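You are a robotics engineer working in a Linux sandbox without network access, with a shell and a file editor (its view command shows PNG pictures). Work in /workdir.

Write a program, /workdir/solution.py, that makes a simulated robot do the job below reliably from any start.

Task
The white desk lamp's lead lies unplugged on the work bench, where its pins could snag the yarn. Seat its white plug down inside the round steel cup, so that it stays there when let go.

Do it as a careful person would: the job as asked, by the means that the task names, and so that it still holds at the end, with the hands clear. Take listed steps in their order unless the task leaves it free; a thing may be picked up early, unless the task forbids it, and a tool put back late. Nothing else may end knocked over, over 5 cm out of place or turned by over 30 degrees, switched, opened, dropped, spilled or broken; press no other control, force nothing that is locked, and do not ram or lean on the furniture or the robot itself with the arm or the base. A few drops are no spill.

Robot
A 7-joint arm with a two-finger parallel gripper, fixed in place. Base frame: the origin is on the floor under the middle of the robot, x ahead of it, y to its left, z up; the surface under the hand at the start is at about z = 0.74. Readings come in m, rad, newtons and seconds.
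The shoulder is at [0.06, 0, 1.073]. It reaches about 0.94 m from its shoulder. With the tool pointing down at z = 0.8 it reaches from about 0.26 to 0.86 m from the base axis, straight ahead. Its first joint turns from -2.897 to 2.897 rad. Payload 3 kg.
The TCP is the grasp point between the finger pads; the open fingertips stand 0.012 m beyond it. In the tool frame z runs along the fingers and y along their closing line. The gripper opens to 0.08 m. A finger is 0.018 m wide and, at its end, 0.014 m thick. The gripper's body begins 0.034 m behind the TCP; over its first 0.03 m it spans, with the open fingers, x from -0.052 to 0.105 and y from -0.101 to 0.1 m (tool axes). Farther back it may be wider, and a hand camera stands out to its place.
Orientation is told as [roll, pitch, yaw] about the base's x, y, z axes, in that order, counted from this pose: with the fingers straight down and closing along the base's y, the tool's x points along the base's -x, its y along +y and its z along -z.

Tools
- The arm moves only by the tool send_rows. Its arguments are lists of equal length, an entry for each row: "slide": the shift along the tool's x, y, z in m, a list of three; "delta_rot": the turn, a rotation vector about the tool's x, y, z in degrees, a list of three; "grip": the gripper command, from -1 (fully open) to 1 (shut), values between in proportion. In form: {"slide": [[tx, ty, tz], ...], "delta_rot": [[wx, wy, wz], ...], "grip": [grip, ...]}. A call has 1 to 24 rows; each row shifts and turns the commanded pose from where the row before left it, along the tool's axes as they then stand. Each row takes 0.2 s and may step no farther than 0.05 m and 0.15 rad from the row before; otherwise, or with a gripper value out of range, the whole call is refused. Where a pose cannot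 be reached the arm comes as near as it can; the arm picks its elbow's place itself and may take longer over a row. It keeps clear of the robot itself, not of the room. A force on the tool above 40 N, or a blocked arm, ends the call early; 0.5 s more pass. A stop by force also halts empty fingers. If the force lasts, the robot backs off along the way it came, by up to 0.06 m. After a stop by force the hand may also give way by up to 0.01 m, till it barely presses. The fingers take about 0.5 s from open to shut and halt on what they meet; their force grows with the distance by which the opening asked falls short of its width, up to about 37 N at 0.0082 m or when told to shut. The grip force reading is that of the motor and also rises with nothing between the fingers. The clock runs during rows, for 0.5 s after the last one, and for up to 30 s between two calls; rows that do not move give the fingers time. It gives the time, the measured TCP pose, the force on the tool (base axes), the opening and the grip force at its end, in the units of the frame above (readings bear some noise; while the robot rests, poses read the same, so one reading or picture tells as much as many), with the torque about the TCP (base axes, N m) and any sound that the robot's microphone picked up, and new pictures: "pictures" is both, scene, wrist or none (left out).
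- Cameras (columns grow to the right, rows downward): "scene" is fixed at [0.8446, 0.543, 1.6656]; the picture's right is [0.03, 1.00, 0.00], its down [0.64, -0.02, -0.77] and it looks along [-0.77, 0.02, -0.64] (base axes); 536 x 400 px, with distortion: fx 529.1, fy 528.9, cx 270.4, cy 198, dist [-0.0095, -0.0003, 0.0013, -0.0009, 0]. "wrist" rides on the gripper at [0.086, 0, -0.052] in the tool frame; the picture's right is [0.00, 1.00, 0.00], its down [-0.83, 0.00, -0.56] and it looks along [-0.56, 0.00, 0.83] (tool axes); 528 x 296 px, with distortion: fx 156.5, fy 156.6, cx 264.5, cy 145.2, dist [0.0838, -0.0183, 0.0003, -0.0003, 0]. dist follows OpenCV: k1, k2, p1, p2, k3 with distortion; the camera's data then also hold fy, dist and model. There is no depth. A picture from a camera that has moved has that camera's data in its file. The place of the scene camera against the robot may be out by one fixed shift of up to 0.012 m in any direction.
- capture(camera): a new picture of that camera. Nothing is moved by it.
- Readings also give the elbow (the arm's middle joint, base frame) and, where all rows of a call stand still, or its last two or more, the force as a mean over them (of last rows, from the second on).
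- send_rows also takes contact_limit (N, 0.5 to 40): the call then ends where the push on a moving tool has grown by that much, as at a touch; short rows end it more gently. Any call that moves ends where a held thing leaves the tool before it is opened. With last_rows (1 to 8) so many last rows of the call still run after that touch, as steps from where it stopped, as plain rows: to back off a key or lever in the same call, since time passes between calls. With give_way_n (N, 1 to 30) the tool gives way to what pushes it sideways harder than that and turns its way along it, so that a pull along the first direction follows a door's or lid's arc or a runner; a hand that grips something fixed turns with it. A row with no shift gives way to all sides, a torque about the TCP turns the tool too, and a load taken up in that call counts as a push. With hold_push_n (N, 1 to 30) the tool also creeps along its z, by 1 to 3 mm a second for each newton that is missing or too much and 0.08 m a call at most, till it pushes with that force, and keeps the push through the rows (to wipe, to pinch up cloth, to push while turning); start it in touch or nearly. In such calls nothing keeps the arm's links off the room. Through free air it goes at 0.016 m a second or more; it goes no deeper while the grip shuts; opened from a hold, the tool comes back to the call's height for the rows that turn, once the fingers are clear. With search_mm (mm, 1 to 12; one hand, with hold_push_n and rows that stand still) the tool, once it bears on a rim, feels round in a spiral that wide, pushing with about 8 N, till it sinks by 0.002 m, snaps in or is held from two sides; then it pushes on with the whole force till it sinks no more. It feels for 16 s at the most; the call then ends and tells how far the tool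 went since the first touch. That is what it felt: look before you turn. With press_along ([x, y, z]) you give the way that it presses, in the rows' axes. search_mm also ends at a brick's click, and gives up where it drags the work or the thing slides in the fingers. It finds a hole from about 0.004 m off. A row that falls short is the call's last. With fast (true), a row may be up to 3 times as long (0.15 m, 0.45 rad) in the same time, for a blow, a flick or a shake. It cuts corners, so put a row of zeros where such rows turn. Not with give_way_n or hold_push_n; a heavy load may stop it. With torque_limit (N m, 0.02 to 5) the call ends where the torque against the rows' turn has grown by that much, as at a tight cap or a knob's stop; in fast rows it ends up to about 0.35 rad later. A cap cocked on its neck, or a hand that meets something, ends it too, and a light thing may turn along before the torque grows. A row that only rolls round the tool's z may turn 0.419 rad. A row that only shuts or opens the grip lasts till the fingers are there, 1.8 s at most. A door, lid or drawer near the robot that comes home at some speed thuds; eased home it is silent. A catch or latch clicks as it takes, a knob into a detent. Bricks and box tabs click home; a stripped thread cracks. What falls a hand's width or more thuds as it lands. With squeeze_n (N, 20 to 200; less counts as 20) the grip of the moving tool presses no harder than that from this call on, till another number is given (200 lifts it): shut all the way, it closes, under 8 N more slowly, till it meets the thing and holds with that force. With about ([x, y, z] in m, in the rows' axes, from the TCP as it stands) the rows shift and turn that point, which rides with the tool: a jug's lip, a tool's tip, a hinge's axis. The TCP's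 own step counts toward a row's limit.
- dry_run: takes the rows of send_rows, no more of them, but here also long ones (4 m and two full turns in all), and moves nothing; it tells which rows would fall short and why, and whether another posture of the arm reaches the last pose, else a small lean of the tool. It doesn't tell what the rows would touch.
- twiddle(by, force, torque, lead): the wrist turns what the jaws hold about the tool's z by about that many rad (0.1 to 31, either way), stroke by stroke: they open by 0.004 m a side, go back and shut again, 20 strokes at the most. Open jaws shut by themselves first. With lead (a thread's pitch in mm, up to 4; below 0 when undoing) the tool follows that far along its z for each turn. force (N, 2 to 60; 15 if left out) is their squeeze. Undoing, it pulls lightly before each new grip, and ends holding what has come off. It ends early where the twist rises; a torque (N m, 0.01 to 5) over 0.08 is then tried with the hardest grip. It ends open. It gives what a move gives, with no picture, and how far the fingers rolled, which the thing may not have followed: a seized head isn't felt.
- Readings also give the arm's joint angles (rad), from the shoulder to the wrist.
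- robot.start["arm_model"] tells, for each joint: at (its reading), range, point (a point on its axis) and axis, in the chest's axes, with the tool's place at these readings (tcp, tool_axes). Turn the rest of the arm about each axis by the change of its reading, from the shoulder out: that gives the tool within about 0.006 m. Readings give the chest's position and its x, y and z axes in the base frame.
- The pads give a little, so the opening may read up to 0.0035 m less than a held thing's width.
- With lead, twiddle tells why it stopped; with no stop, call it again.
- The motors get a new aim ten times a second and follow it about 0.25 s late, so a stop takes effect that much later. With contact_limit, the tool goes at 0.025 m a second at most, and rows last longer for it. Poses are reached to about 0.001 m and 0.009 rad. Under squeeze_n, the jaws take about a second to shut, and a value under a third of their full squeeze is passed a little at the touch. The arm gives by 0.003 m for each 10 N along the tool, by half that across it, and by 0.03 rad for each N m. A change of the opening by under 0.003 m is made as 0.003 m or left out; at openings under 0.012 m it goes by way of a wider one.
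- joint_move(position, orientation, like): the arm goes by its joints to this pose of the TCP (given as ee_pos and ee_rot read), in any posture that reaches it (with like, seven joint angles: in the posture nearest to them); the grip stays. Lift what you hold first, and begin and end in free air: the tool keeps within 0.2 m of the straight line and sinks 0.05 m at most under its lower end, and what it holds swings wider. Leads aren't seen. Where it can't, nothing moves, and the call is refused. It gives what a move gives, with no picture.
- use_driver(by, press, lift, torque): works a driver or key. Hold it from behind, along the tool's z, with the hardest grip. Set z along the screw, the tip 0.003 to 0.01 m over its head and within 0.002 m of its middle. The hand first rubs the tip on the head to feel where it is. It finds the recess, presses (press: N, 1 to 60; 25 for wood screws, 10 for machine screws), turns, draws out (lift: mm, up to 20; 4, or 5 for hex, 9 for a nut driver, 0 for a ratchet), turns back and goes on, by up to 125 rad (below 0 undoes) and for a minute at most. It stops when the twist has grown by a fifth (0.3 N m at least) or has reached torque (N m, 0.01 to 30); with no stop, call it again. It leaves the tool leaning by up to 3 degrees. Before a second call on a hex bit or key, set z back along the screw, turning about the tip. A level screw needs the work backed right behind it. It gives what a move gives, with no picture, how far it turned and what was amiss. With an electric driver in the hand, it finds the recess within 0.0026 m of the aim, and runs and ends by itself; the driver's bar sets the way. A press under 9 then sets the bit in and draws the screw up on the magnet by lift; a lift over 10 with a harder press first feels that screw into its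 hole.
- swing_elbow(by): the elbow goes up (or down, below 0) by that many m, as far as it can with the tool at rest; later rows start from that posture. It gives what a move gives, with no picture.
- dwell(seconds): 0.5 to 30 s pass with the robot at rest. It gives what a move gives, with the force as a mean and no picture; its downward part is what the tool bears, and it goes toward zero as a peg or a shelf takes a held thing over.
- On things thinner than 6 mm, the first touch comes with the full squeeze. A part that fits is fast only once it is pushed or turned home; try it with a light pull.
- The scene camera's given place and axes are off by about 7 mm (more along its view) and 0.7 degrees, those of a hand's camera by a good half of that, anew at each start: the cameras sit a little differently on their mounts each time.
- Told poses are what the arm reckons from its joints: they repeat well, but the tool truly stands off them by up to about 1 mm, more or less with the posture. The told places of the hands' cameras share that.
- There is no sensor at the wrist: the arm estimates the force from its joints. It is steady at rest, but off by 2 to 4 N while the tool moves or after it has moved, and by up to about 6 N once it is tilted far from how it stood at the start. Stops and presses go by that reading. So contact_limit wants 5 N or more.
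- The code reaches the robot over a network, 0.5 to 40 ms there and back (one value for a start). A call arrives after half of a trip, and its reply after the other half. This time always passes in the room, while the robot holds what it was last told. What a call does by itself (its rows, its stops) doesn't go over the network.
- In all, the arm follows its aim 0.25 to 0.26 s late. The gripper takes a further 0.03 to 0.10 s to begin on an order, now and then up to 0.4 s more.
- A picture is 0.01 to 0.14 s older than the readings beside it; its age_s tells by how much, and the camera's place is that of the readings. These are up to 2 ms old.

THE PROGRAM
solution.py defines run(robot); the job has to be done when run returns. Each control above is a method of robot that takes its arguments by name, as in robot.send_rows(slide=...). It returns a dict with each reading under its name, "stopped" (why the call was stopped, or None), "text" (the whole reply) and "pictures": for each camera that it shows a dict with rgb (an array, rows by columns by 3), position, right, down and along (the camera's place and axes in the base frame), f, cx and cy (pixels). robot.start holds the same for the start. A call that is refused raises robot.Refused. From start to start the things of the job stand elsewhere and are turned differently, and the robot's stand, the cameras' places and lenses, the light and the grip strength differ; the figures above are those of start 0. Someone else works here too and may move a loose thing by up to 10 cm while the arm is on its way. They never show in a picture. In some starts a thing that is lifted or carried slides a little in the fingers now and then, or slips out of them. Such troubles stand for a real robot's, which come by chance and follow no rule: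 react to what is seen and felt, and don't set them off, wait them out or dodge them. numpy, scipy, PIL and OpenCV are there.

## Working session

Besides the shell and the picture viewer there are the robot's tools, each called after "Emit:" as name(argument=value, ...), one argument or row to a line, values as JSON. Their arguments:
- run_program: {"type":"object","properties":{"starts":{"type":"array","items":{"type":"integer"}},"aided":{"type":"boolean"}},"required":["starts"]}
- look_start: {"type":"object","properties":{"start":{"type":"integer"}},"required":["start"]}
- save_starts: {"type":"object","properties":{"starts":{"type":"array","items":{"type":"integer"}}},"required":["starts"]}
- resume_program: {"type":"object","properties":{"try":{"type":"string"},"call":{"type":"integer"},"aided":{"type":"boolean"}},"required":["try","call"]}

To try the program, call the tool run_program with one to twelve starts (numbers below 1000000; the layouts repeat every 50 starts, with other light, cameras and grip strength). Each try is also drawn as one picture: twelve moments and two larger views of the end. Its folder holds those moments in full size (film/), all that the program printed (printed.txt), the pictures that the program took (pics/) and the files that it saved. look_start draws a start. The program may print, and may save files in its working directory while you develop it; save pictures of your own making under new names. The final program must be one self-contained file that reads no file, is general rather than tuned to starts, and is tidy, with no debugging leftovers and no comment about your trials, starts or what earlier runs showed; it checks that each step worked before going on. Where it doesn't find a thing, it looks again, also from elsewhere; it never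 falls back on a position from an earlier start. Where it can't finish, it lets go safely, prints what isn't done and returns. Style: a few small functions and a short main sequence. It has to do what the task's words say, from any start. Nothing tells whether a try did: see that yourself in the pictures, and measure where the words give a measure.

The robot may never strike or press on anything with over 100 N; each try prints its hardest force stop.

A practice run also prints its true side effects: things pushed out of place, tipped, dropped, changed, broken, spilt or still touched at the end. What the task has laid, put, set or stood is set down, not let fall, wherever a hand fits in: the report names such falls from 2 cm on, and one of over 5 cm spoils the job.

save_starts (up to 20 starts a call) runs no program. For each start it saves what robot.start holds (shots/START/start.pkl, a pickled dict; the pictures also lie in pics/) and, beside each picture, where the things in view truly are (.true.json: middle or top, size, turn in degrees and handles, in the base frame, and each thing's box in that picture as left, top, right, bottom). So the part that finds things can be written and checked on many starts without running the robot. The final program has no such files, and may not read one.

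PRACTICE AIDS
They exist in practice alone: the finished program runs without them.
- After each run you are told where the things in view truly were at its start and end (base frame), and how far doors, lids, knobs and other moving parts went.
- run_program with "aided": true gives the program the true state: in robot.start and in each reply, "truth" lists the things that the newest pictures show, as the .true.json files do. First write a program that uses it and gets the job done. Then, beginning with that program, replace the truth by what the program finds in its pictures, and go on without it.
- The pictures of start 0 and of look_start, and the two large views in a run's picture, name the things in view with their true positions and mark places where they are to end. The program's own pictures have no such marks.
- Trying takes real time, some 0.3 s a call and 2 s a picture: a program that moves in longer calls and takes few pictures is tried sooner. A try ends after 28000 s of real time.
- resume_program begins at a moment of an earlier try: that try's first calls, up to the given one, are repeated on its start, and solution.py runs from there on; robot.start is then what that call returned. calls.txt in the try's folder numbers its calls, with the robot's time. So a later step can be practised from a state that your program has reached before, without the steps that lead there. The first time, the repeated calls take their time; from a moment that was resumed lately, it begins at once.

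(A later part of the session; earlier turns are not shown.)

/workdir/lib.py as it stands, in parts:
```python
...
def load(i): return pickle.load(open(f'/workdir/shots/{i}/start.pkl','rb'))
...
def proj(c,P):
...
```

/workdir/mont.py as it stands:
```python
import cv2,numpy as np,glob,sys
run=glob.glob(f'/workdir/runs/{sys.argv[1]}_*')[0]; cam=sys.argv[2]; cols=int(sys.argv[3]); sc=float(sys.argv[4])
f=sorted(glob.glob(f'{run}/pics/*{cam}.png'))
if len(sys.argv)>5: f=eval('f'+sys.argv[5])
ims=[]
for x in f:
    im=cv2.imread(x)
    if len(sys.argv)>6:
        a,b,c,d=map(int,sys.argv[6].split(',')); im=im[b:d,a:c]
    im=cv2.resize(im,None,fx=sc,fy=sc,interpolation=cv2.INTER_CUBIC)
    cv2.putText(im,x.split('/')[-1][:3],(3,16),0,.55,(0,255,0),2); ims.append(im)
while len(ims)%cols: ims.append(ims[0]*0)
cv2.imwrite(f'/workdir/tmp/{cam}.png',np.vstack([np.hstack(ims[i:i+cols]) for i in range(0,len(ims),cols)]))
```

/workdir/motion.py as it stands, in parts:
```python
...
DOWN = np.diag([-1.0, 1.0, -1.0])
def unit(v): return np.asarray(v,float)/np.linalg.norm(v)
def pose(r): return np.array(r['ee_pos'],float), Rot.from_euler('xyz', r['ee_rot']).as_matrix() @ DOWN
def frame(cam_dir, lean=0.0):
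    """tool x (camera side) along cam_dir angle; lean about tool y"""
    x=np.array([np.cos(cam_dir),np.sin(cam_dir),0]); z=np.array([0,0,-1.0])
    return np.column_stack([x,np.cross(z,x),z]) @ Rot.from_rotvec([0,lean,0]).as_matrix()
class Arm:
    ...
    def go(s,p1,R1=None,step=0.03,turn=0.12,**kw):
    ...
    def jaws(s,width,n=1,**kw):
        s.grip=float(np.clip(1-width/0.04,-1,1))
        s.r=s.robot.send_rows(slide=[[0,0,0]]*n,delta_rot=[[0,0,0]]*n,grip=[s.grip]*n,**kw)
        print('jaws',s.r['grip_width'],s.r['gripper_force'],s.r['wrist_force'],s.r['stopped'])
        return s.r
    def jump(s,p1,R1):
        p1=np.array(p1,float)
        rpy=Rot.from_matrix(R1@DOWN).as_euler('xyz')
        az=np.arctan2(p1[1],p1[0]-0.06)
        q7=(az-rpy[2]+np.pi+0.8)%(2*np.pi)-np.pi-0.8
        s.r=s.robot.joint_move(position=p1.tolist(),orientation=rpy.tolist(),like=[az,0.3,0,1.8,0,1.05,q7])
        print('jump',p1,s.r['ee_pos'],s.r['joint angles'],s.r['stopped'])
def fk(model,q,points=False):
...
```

View /workdir/tmp/all.png

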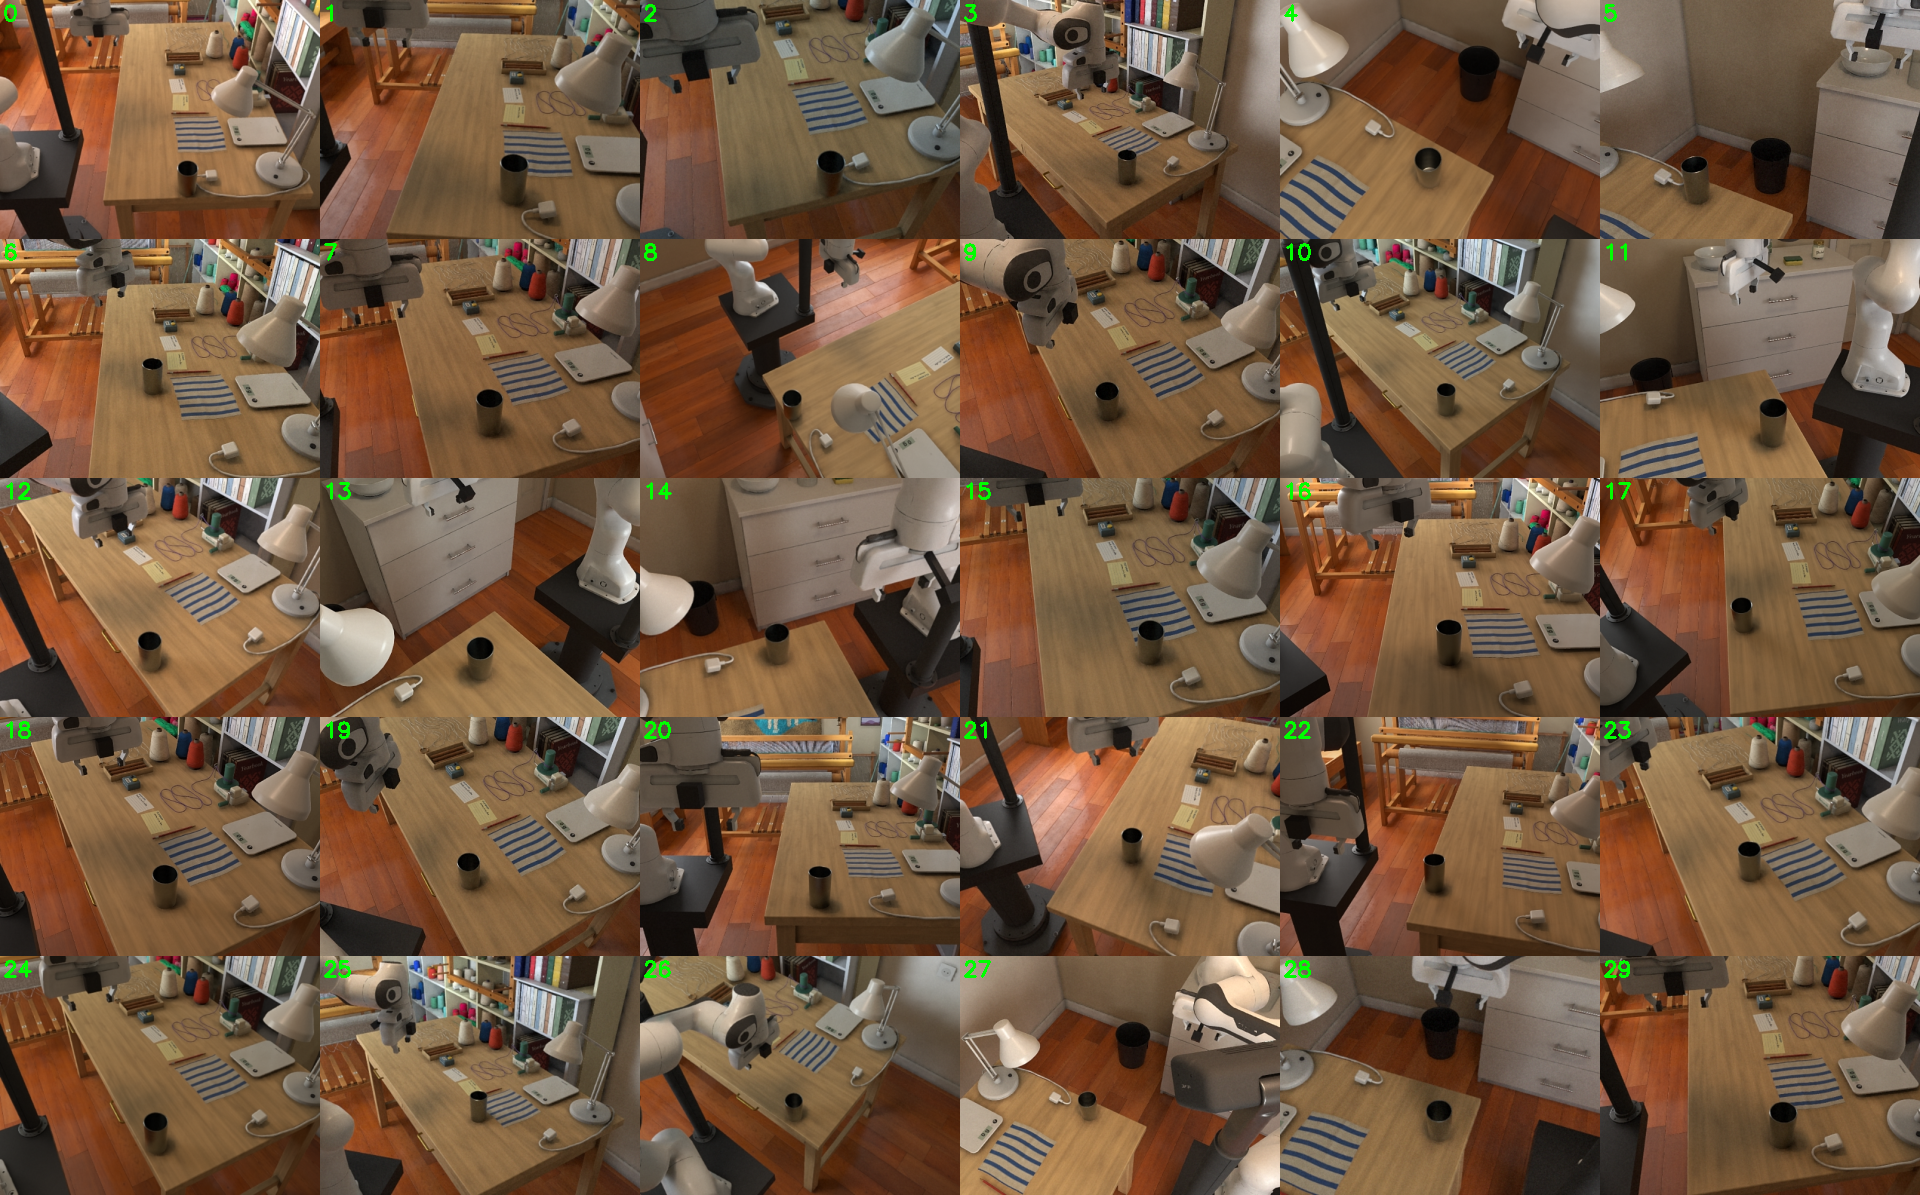

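```bash
cd /workdir && cat > tmp/fg.py <<'E'
import sys; sys.path.insert(0,'/workdir')
from lib import *
from motion import *
ims=[]
for i in range(30):
    s=load(i); c=s['pictures']['wrist']; p,R=pose(s)
    c={k:(np.array(v,float) if k not in('rgb','model') and not np.isscalar(v) else v) for k,v in c.items()}
    print(i,np.round(R.T@(c['position']-p),4),np.round(R.T@c['along'],3),np.round(R.T@c['right'],3),c['f'],c['cx'],c['cy'],c['dist'],c['rgb'].shape,s['grip_width'])
    if i>=12: continue
    im=cv2.resize(c['rgb'][170:280,164:364,::-1],None,fx=3,fy=3,interpolation=cv2.INTER_CUBIC)
    for y in(-.04,.04):
        for x in(-.009,.009):
            u=proj(c,(p+R@[x,y,0.012])[None])[0]; cv2.circle(im,(int((u[0]-164+.5)*3),int((u[1]-170+.5)*3)),2,(0,255,0),-1)
    ims.append(im)
cv2.imwrite('tmp/fg.png',np.vstack([np.hstack(ims[i:i+3]) for i in range(0,12,3)]))
E
python3 tmp/fg.py; ls runs/015_start22/pics | head -40; cp -r runs/015_start22 tmp/r15 2>/dev/null; sed -i 's#glob.glob(f./workdir/runs/{sys.argv\[1\]}_\*.)\[0\]#glob.glob(f"/workdir/runs/{sys.argv[1]}"+("" if "_" in sys.argv[1] else "_*"))[0]#' mont.py; python3 mont.py 015_start22 wrist 3 1.2
```

```text
0 [ 0.087  -0.001  -0.0523] [-0.562 -0.001  0.827] [-0.     1.     0.001] 156.5 264.5 145.2 [ 0.0838 -0.0183  0.0003 -0.0003  0.    ] (296, 528, 3) 0.0802
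1 [ 0.0863 -0.0009 -0.0522] [-0.562  0.     0.827] [0.001 1.    0.   ] 156.5 264.5 145.2 [ 0.0838 -0.0183  0.0003 -0.0003  0.    ] (296, 528, 3) 0.0799
2 [ 0.0868  0.0006 -0.0522] [-0.562  0.     0.827] [-0.001  1.    -0.001] 156.5 264.5 145.2 [ 0.0838 -0.0183  0.0003 -0.0003  0.    ] (296, 528, 3) 0.0801
3 [ 0.086  -0.0011 -0.0522] [-0.562  0.001  0.827] [ 0.001  1.    -0.   ] 156.5 264.5 145.2 [ 0.0838 -0.0183  0.0003 -0.0003  0.    ] (296, 528, 3) 0.08
4 [ 0.0853 -0.0001 -0.0522] [-0.563 -0.     0.827] [-0.  1.  0.] 156.5 264.5 145.2 [ 0.0838 -0.0183  0.0003 -0.0003  0.    ] (296, 528, 3) 0.0799
5 [ 0.0862  0.0007 -0.052 ] [-0.562  0.001  0.827] [ 0.001  1.    -0.001] 156.5 264.5 145.2 [ 0.0838 -0.0183  0.0003 -0.0003  0.    ] (296, 528, 3) 0.0799
6 [ 0.0863 -0.0009 -0.0522] [-0.563  0.     0.826] [-0.     1.    -0.001] 156.5 264.5 145.2 [ 0.0838 -0.0183  0.0003 -0.0003  0.    ] (296, 528, 3) 0.0799
7 [ 0.087   0.0007 -0.0523] [-0.562  0.001  0.827] [-0.001  1.    -0.001] 156.5 264.5 145.2 [ 0.0838 -0.0183  0.0003 -0.0003  0.    ] (296, 528, 3) 0.0799
8 [ 0.0874  0.0006 -0.0521] [-0.562  0.002  0.827] [ 0.     1.    -0.002] 156.5 264.5 145.2 [ 0.0838 -0.0183  0.0003 -0.0003  0.    ] (296, 528, 3) 0.0799
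9 [ 0.0865  0.0009 -0.052 ] [-0.563  0.001  0.826] [ 0.     1.    -0.001] 156.5 264.5 145.2 [ 0.0838 -0.0183  0.0003 -0.0003  0.    ] (296, 528, 3) 0.08
10 [ 0.0856 -0.0004 -0.0522] [-0.562  0.001  0.827] [-0.001  1.    -0.002] 156.5 264.5 145.2 [ 0.0838 -0.0183  0.0003 -0.0003  0.    ] (296, 528, 3) 0.0801
11 [ 0.0859 -0.0003 -0.052 ] [-0.564  0.001  0.826] [ 0.     1.    -0.002] 156.5 264.5 145.2 [ 0.0838 -0.0183  0.0003 -0.0003  0.    ] (296, 528, 3) 0.0799
12 [ 0.0863 -0.0008 -0.0522] [-0.563 -0.001  0.827] [-0.001  1.     0.001] 156.5 264.5 145.2 [ 0.0838 -0.0183  0.0003 -0.0003  0.    ] (296, 528, 3) 0.0801
13 [ 0.0865  0.001  -0.0521] [-0.562 -0.001  0.827] [-0.001  1.     0.   ] 156.5 264.5 145.2 [ 0.0838 -0.0183  0.0003 -0.0003  0.    ] (296, 528, 3) 0.0802
14 [ 0.0861 -0.001  -0.0519] [-0.562  0.     0.827] [-0.001  1.    -0.001] 156.5 264.5 145.2 [ 0.0838 -0.0183  0.0003 -0.0003  0.    ] (296, 528, 3) 0.0799
15 [ 0.0869  0.0009 -0.0519] [-0.562  0.002  0.827] [ 0.002  1.    -0.001] 156.5 264.5 145.2 [ 0.0838 -0.0183  0.0003 -0.0003  0.    ] (296, 528, 3) 0.0799
16 [ 0.0855  0.0002 -0.052 ] [-0.563  0.001  0.826] [ 0.     1.    -0.001] 156.5 264.5 145.2 [ 0.0838 -0.0183  0.0003 -0.0003  0.    ] (296, 528, 3) 0.0799
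17 [ 0.087   0.0006 -0.0519] [-0.563 -0.001  0.826] [0.    1.    0.001] 156.5 264.5 145.2 [ 0.0838 -0.0183  0.0003 -0.0003  0.    ] (296, 528, 3) 0.0801
18 [ 0.0873 -0.0004 -0.0522] [-0.564  0.     0.826] [-0.     1.    -0.001] 156.5 264.5 145.2 [ 0.0838 -0.0183  0.0003 -0.0003  0.    ] (296, 528, 3) 0.08
19 [ 0.0867 -0.0003 -0.0521] [-0.563  0.     0.826] [-0.  1. -0.] 156.5 264.5 145.2 [ 0.0838 -0.0183  0.0003 -0.0003  0.    ] (296, 528, 3) 0.08
20 [ 0.0871  0.0001 -0.0522] [-0.562  0.001  0.827] [-0.001  1.    -0.001] 156.5 264.5 145.2 [ 0.0838 -0.0183  0.0003 -0.0003  0.    ] (296, 528, 3) 0.0801
21 [ 0.0863  0.0009 -0.0519] [-0.562 -0.001  0.827] [0.001 1.    0.001] 156.5 264.5 145.2 [ 0.0838 -0.0183  0.0003 -0.0003  0.    ] (296, 528, 3) 0.08
22 [ 0.0858  0.0001 -0.0521] [-0.561  0.001  0.828] [-0.001  1.    -0.001] 156.5 264.5 145.2 [ 0.0838 -0.0183  0.0003 -0.0003  0.    ] (296, 528, 3) 0.08
23 [ 0.0869 -0.0007 -0.0523] [-0.562 -0.001  0.827] [-0.001  1.     0.001] 156.5 264.5 145.2 [ 0.0838 -0.0183  0.0003 -0.0003  0.    ] (296, 528, 3) 0.0799
24 [ 0.0868  0.0012 -0.0522] [-0.564  0.001  0.825] [ 0.001  1.    -0.   ] 156.5 264.5 145.2 [ 0.0838 -0.0183  0.0003 -0.0003  0.    ] (296, 528, 3) 0.0801
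25 [ 0.0863  0.001  -0.0523] [-0.561 -0.     0.828] [-0.  1.  0.] 156.5 264.5 145.2 [ 0.0838 -0.0183  0.0003 -0.0003  0.    ] (296, 528, 3) 0.08
26 [ 0.0869  0.0004 -0.0521] [-0.563  0.001  0.826] [ 0.001  1.    -0.001] 156.5 264.5 145.2 [ 0.0838 -0.0183  0.0003 -0.0003  0.    ] (296, 528, 3) 0.0799
27 [ 0.0874  0.0001 -0.052 ] [-0.563 -0.     0.827] [-0.001  1.     0.   ] 156.5 264.5 145.2 [ 0.0838 -0.0183  0.0003 -0.0003  0.    ] (296, 528, 3) 0.0799
28 [ 0.0858  0.0003 -0.0521] [-0.562 -0.     0.827] [-0.  1.  0.] 156.5 264.5 145.2 [ 0.0838 -0.0183  0.0003 -0.0003  0.    ] (296, 528, 3) 0.0799
29 [ 0.0856 -0.0005 -0.0522] [-0.563  0.002  0.826] [ 0.001  1.    -0.001] 156.5 264.5 145.2 [ 0.0838 -0.0183  0.0003 -0.0003  0.    ] (296, 528, 3) 0.0799
000_scene.json
000_scene.png
000_wrist.json
000_wrist.png
017_wrist.json
017_wrist.png
018_wrist.json
018_wrist.png
019_wrist.json
019_wrist.png
021_wrist.json
021_wrist.png
022_wrist.json
022_wrist.png
023_wrist.json
023_wrist.png
024_wrist.json
024_wrist.png
026_wrist.json
026_wrist.png
027_scene.json
027_scene.png
027_wrist.json
027_wrist.png
029_scene.json
029_scene.png
029_wrist.json
029_wrist.png
```

View /workdir/tmp/fg.png

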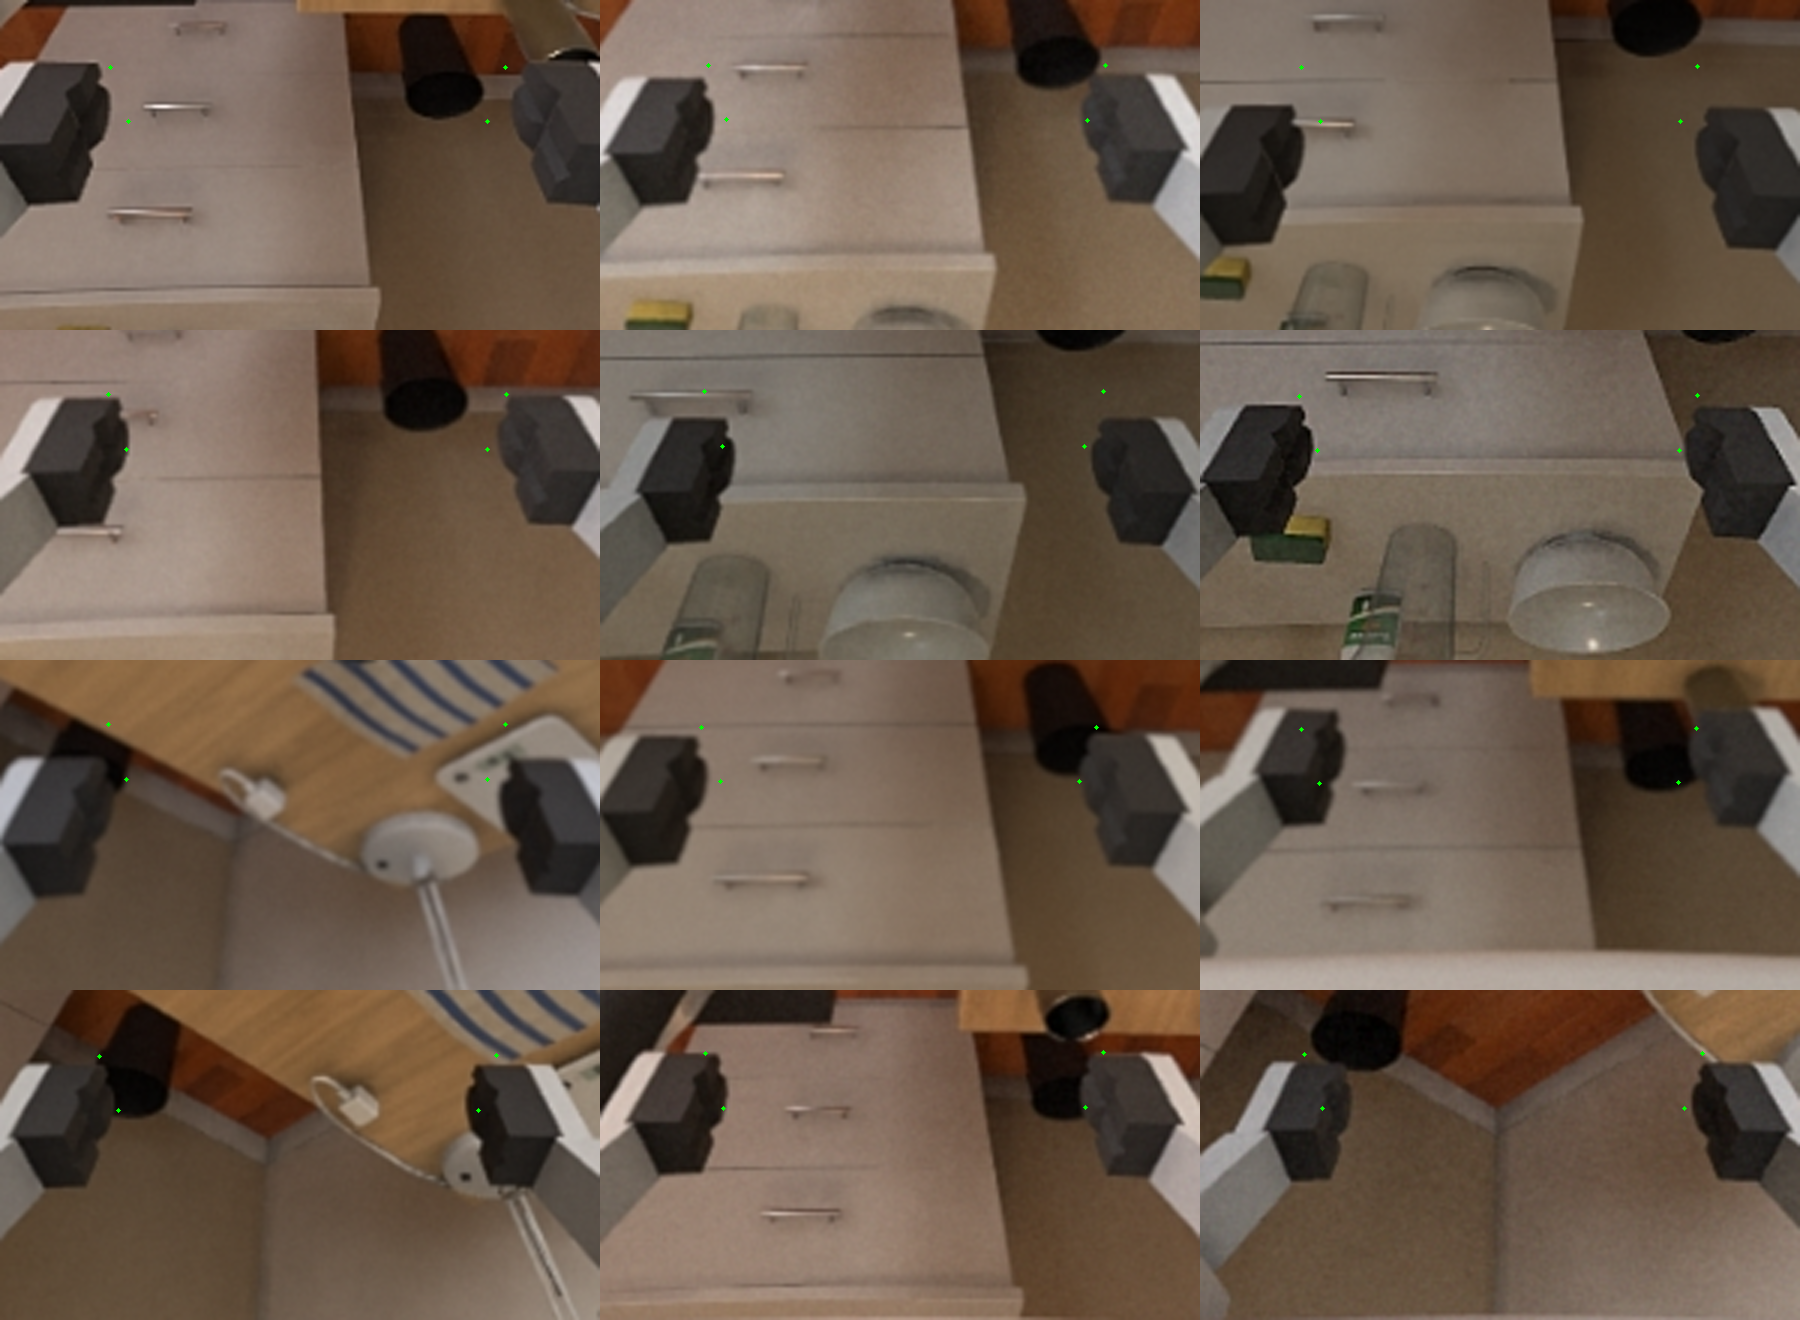

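View /workdir/tmp/wrist.png

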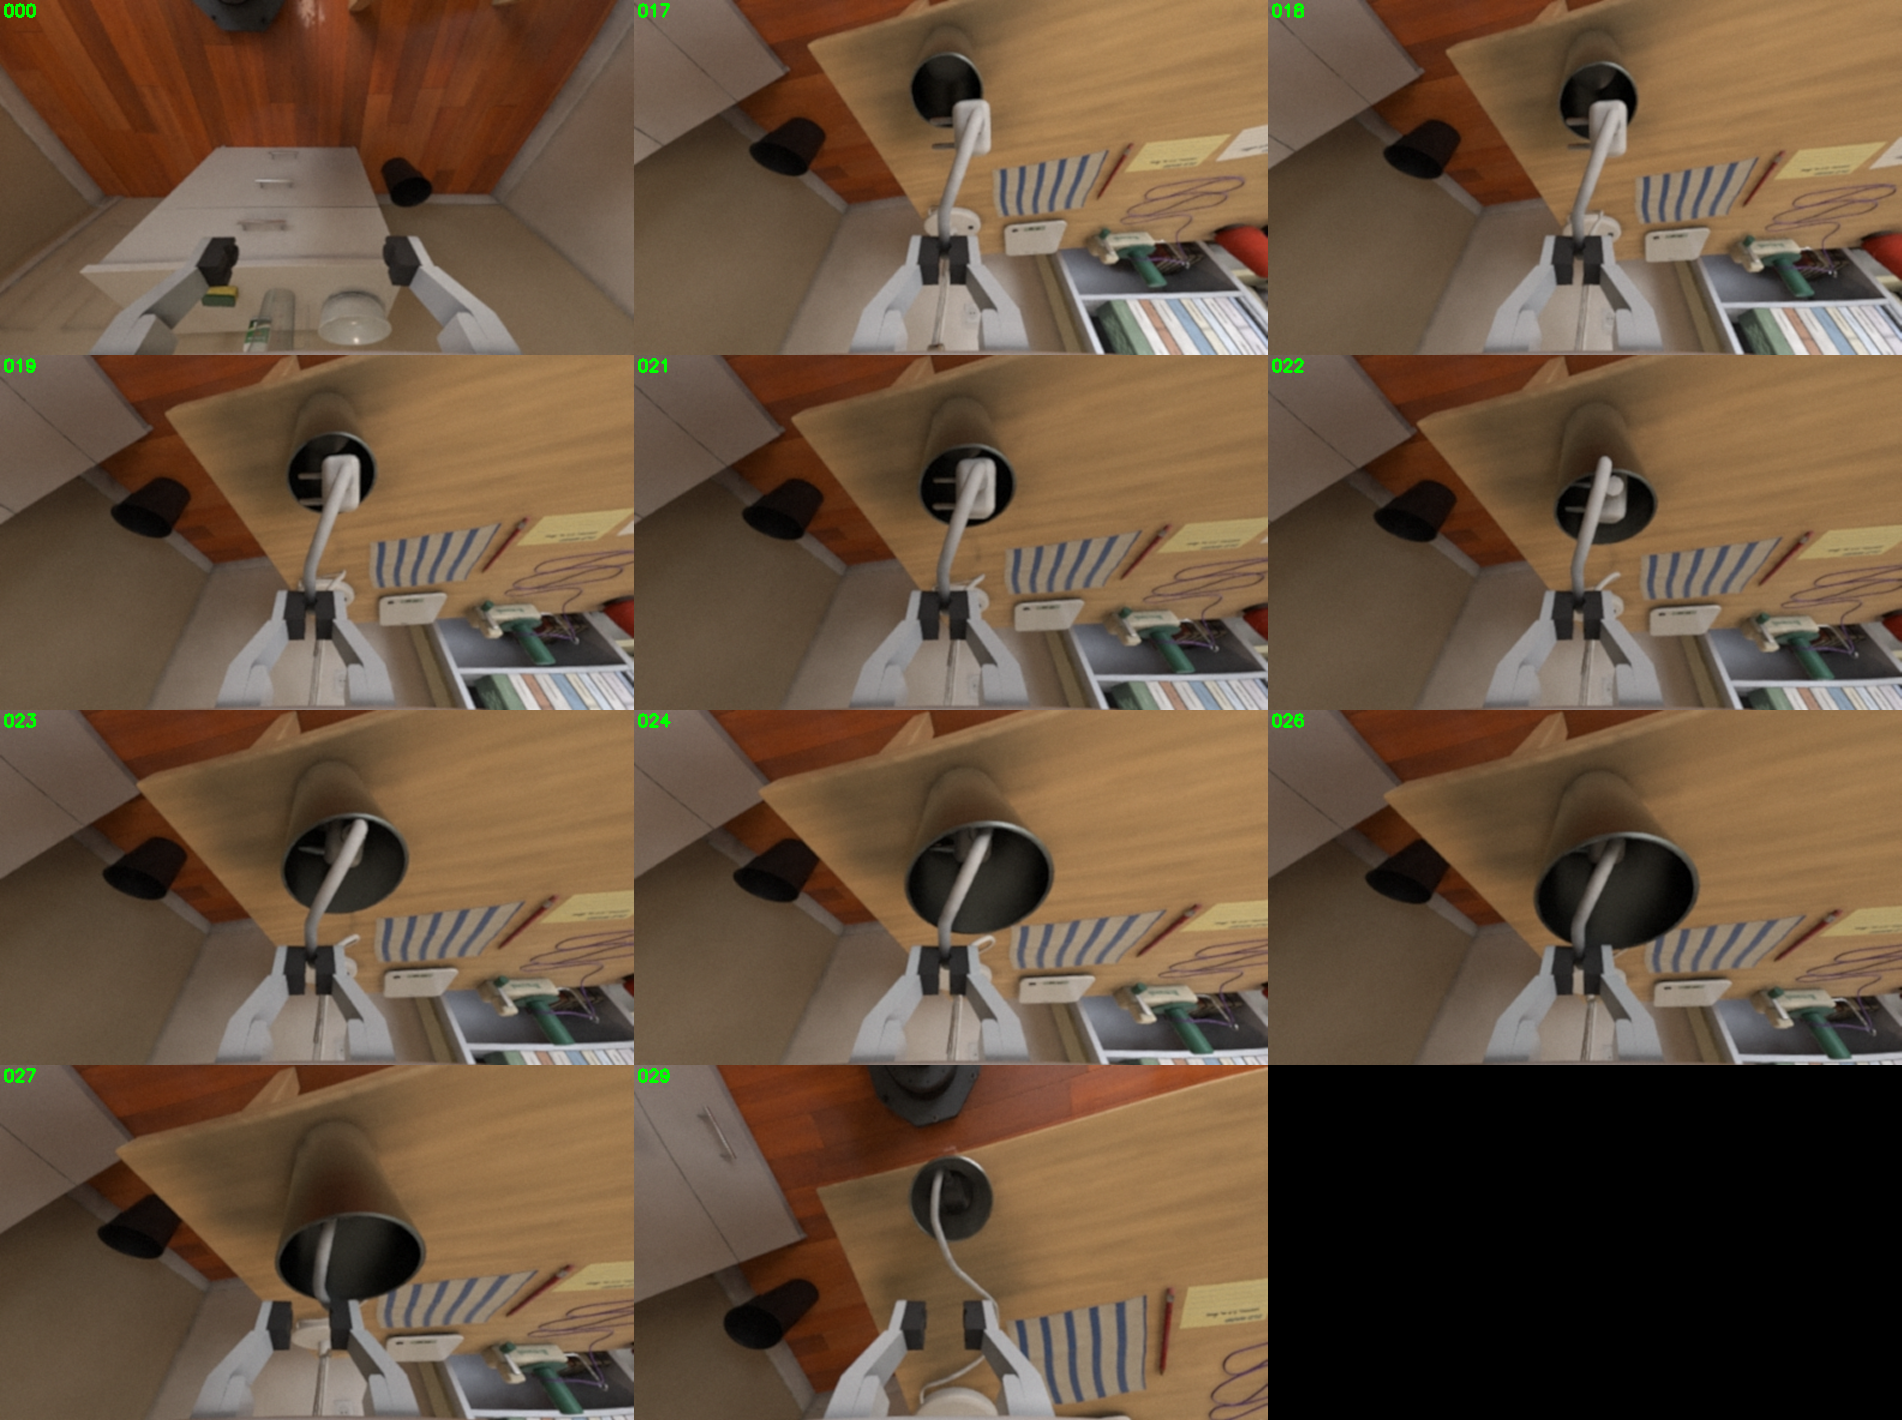

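```bash
cd /workdir && cat > body.py <<'E'
import pickle
LOG=[]
UP=np.array([0,0,1.])
LEAN=-np.radians(12)
DETOUR=[[2.0,-1.0,0.9,2.3,0.8,1.6,1.8],[2.3,-1.2,0.6,2.5,0.6,1.8,1.8],[2.6,-1.3,0.3,2.6,0.3,1.85,1.8],[2.8,-1.4,0.1,2.6,0.1,1.94,1.8],[2.6,-1.5,0,2.6,0,2.04,1.8],[2.2,-1.5,0,2.6,0,2.04,1.5],[1.8,-1.5,0,2.6,0,2.04,1],[1.3,-1.5,0,2.6,0,2.04,0.5],[1.3,-1.0,0,2.6,0,1.54,0],[1.3,-0.4,0,2.3,0,1.24,0]]
TR={}
def things(r):
    t=r['truth']; t=t['things'] if isinstance(t,dict) else t
    return {x['name']+('' if 'centre' in x else ' floor'):x for x in t}
def note(tag,r):
    T=things(r)
    if 'desk lamp plug' in T: TR['plug']=T['desk lamp plug']
    if 'steel cup' in T: TR['cup']=np.array(T['steel cup']['centre'])
    elif 'steel cup floor' in T: TR['cup']=np.array(T['steel cup floor']['top'])
    LOG.append(dict(tag=tag,pictures=r['pictures'],ee_pos=r['ee_pos'],ee_rot=r['ee_rot'],grip_width=r['grip_width'],truth=T))
    p=T.get('desk lamp plug',{});c=T.get('steel cup',{})
    print('##',tag,r['time_s'],'plug',p.get('centre'),p.get('yaw'),p.get('tilt'),'cup',c.get('centre'),c.get('tilt'),T.get('steel cup floor',{}).get('top'))
    pickle.dump(LOG,open('log.pkl','wb'))
def ang(v): return np.arctan2(v[1],v[0])
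def flat(v): return unit([v[0],v[1],0])
def carry(a,C,G,tag):
    C=np.array([C[0],C[1],0.84]); G=np.array([G[0],G[1],0.84])
    back=flat(np.array([0.06,0,0])-C); R=frame(ang(back),LEAN)
    a.jaws(0.08)
    note(tag+' look',a.go(C+0.06*back+0.13*UP,R,pictures='wrist'))
    C[:2]=TR['cup'][:2]
    note(tag+' near',a.go(C+0.01*back+0.045*UP,R,pictures='wrist'))
    C[:2]=TR['cup'][:2]
    a.go(C,R,step=0.008,contact_limit=8)
    a.jaws(0,squeeze_n=20)
    a.go(C+0.004*UP); note(tag+' moved',a.go(G+0.004*UP,step=0.008,pictures='both')); a.go(G)
    a.jaws(0.08,squeeze_n=200)
    a.go(G+0.045*UP+0.01*back,step=0.01)
    note(tag+' after',a.go(G+0.06*back+0.13*UP,R,pictures='both'))
def run(robot):
    a=Arm(robot); note('start',robot.start)
    P=np.array(TR['plug']['centre']); C=TR.get('cup',P*0.7)
    out=flat((P+C)/2-[0.06,0,0]); S=np.array([0.06,0,1.12])+0.42*out; RS=frame(ang(-out),LEAN)
    try: a.jump(S,RS)
    except robot.Refused as e:
        print('refused',e)
        for q in [np.array(a.r['joint angles'])+[0.9,0,0,0,0,0,0]]+DETOUR:
            p,R=fk(robot.start['arm_model'],q)
            a.r=robot.joint_move(position=p.tolist(),orientation=Rot.from_matrix(R@DOWN).as_euler('xyz').tolist(),like=list(map(float,q)))
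        a.jump(S,RS)
    note('survey',a.go(S,RS,pictures='both'))
    P=np.array(TR['plug']['centre']); out=flat(P-[0.06,0,0])
    note('plug look',a.go(P-0.2*out+0.24*UP,frame(ang(-out),LEAN),pictures='wrist'))
    P=np.array(TR['plug']['centre']); C=TR['cup'].copy(); yaw=np.radians(TR['plug']['yaw']-2)
    B=Rot.from_rotvec([0,0,yaw]).as_matrix()
    g=P+B@[0.037,-0.051,0]; g[2]=0.754; t=np.radians(40)-np.pi+yaw
    home=None
    print('cup rel plug',B.T@(C-P),'dist hold',np.linalg.norm((C-g)[:2]))
    if np.linalg.norm((C-g)[:2])<0.165:
        home=C.copy(); rel=B.T@(C-P)
        park=P+B@[min(rel[0],-0.02),-0.215 if rel[0]>-0.05 else -0.19,0]
        carry(a,C,park,'park')
    R=frame(t,LEAN)
    note('hover',a.go(g+B@[0,-0.08,0.2],R,pictures='both'))
    a.jaws(0.026)
    note('near',a.go(g+0.05*UP,pictures='wrist'))
    a.go(g-0.005*UP,step=0.005,contact_limit=6)
    p,_=pose(a.r)
    a.go(p+0.001*UP)
    note('pinched',a.jaws(0,pictures='wrist'))
    a.go(g+B@[-0.01,-0.01,0.05],step=0.012)
    a.go(g+B@[-0.03,-0.06,0.16],step=0.012)
    note('lifted',a.go(g+B@[-0.03,-0.09,0.24],step=0.012,pictures='both'))
    C=TR['cup'].copy(); C[2]=0.855
    d=flat(C-(P+B@[0.02,0.2,0])); R=frame(ang(d),LEAN)
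    H=C+0.135*UP-0.02*d
    a.go(H,R,step=0.012)
    r=a.jaws(0,6,pictures='both'); note('hang',r); p=things(r)['desk lamp plug']
    C[:2]=TR['cup'][:2]
    pins=-R[:,1]
    H[:2]=pose(r)[0][:2]+C[:2]-(p['centre']-0.0065*pins)[:2]
    for z in (0.97,0.955,0.94,0.925,0.91,0.875):
        H[2]=z
        note('z%.3f'%z,a.go(H,step=0.005,pictures='wrist'))
    a.jaws(0.02)
    a.go(H+0.06*UP,step=0.015)
    note('check',a.go(C-0.05*d+0.08*UP,frame(ang(d),0.3),pictures='both'))
    if home is not None: carry(a,TR['cup'],home,'back')
E
cat motion.py body.py > solution.py
```

```text
(no output)
```

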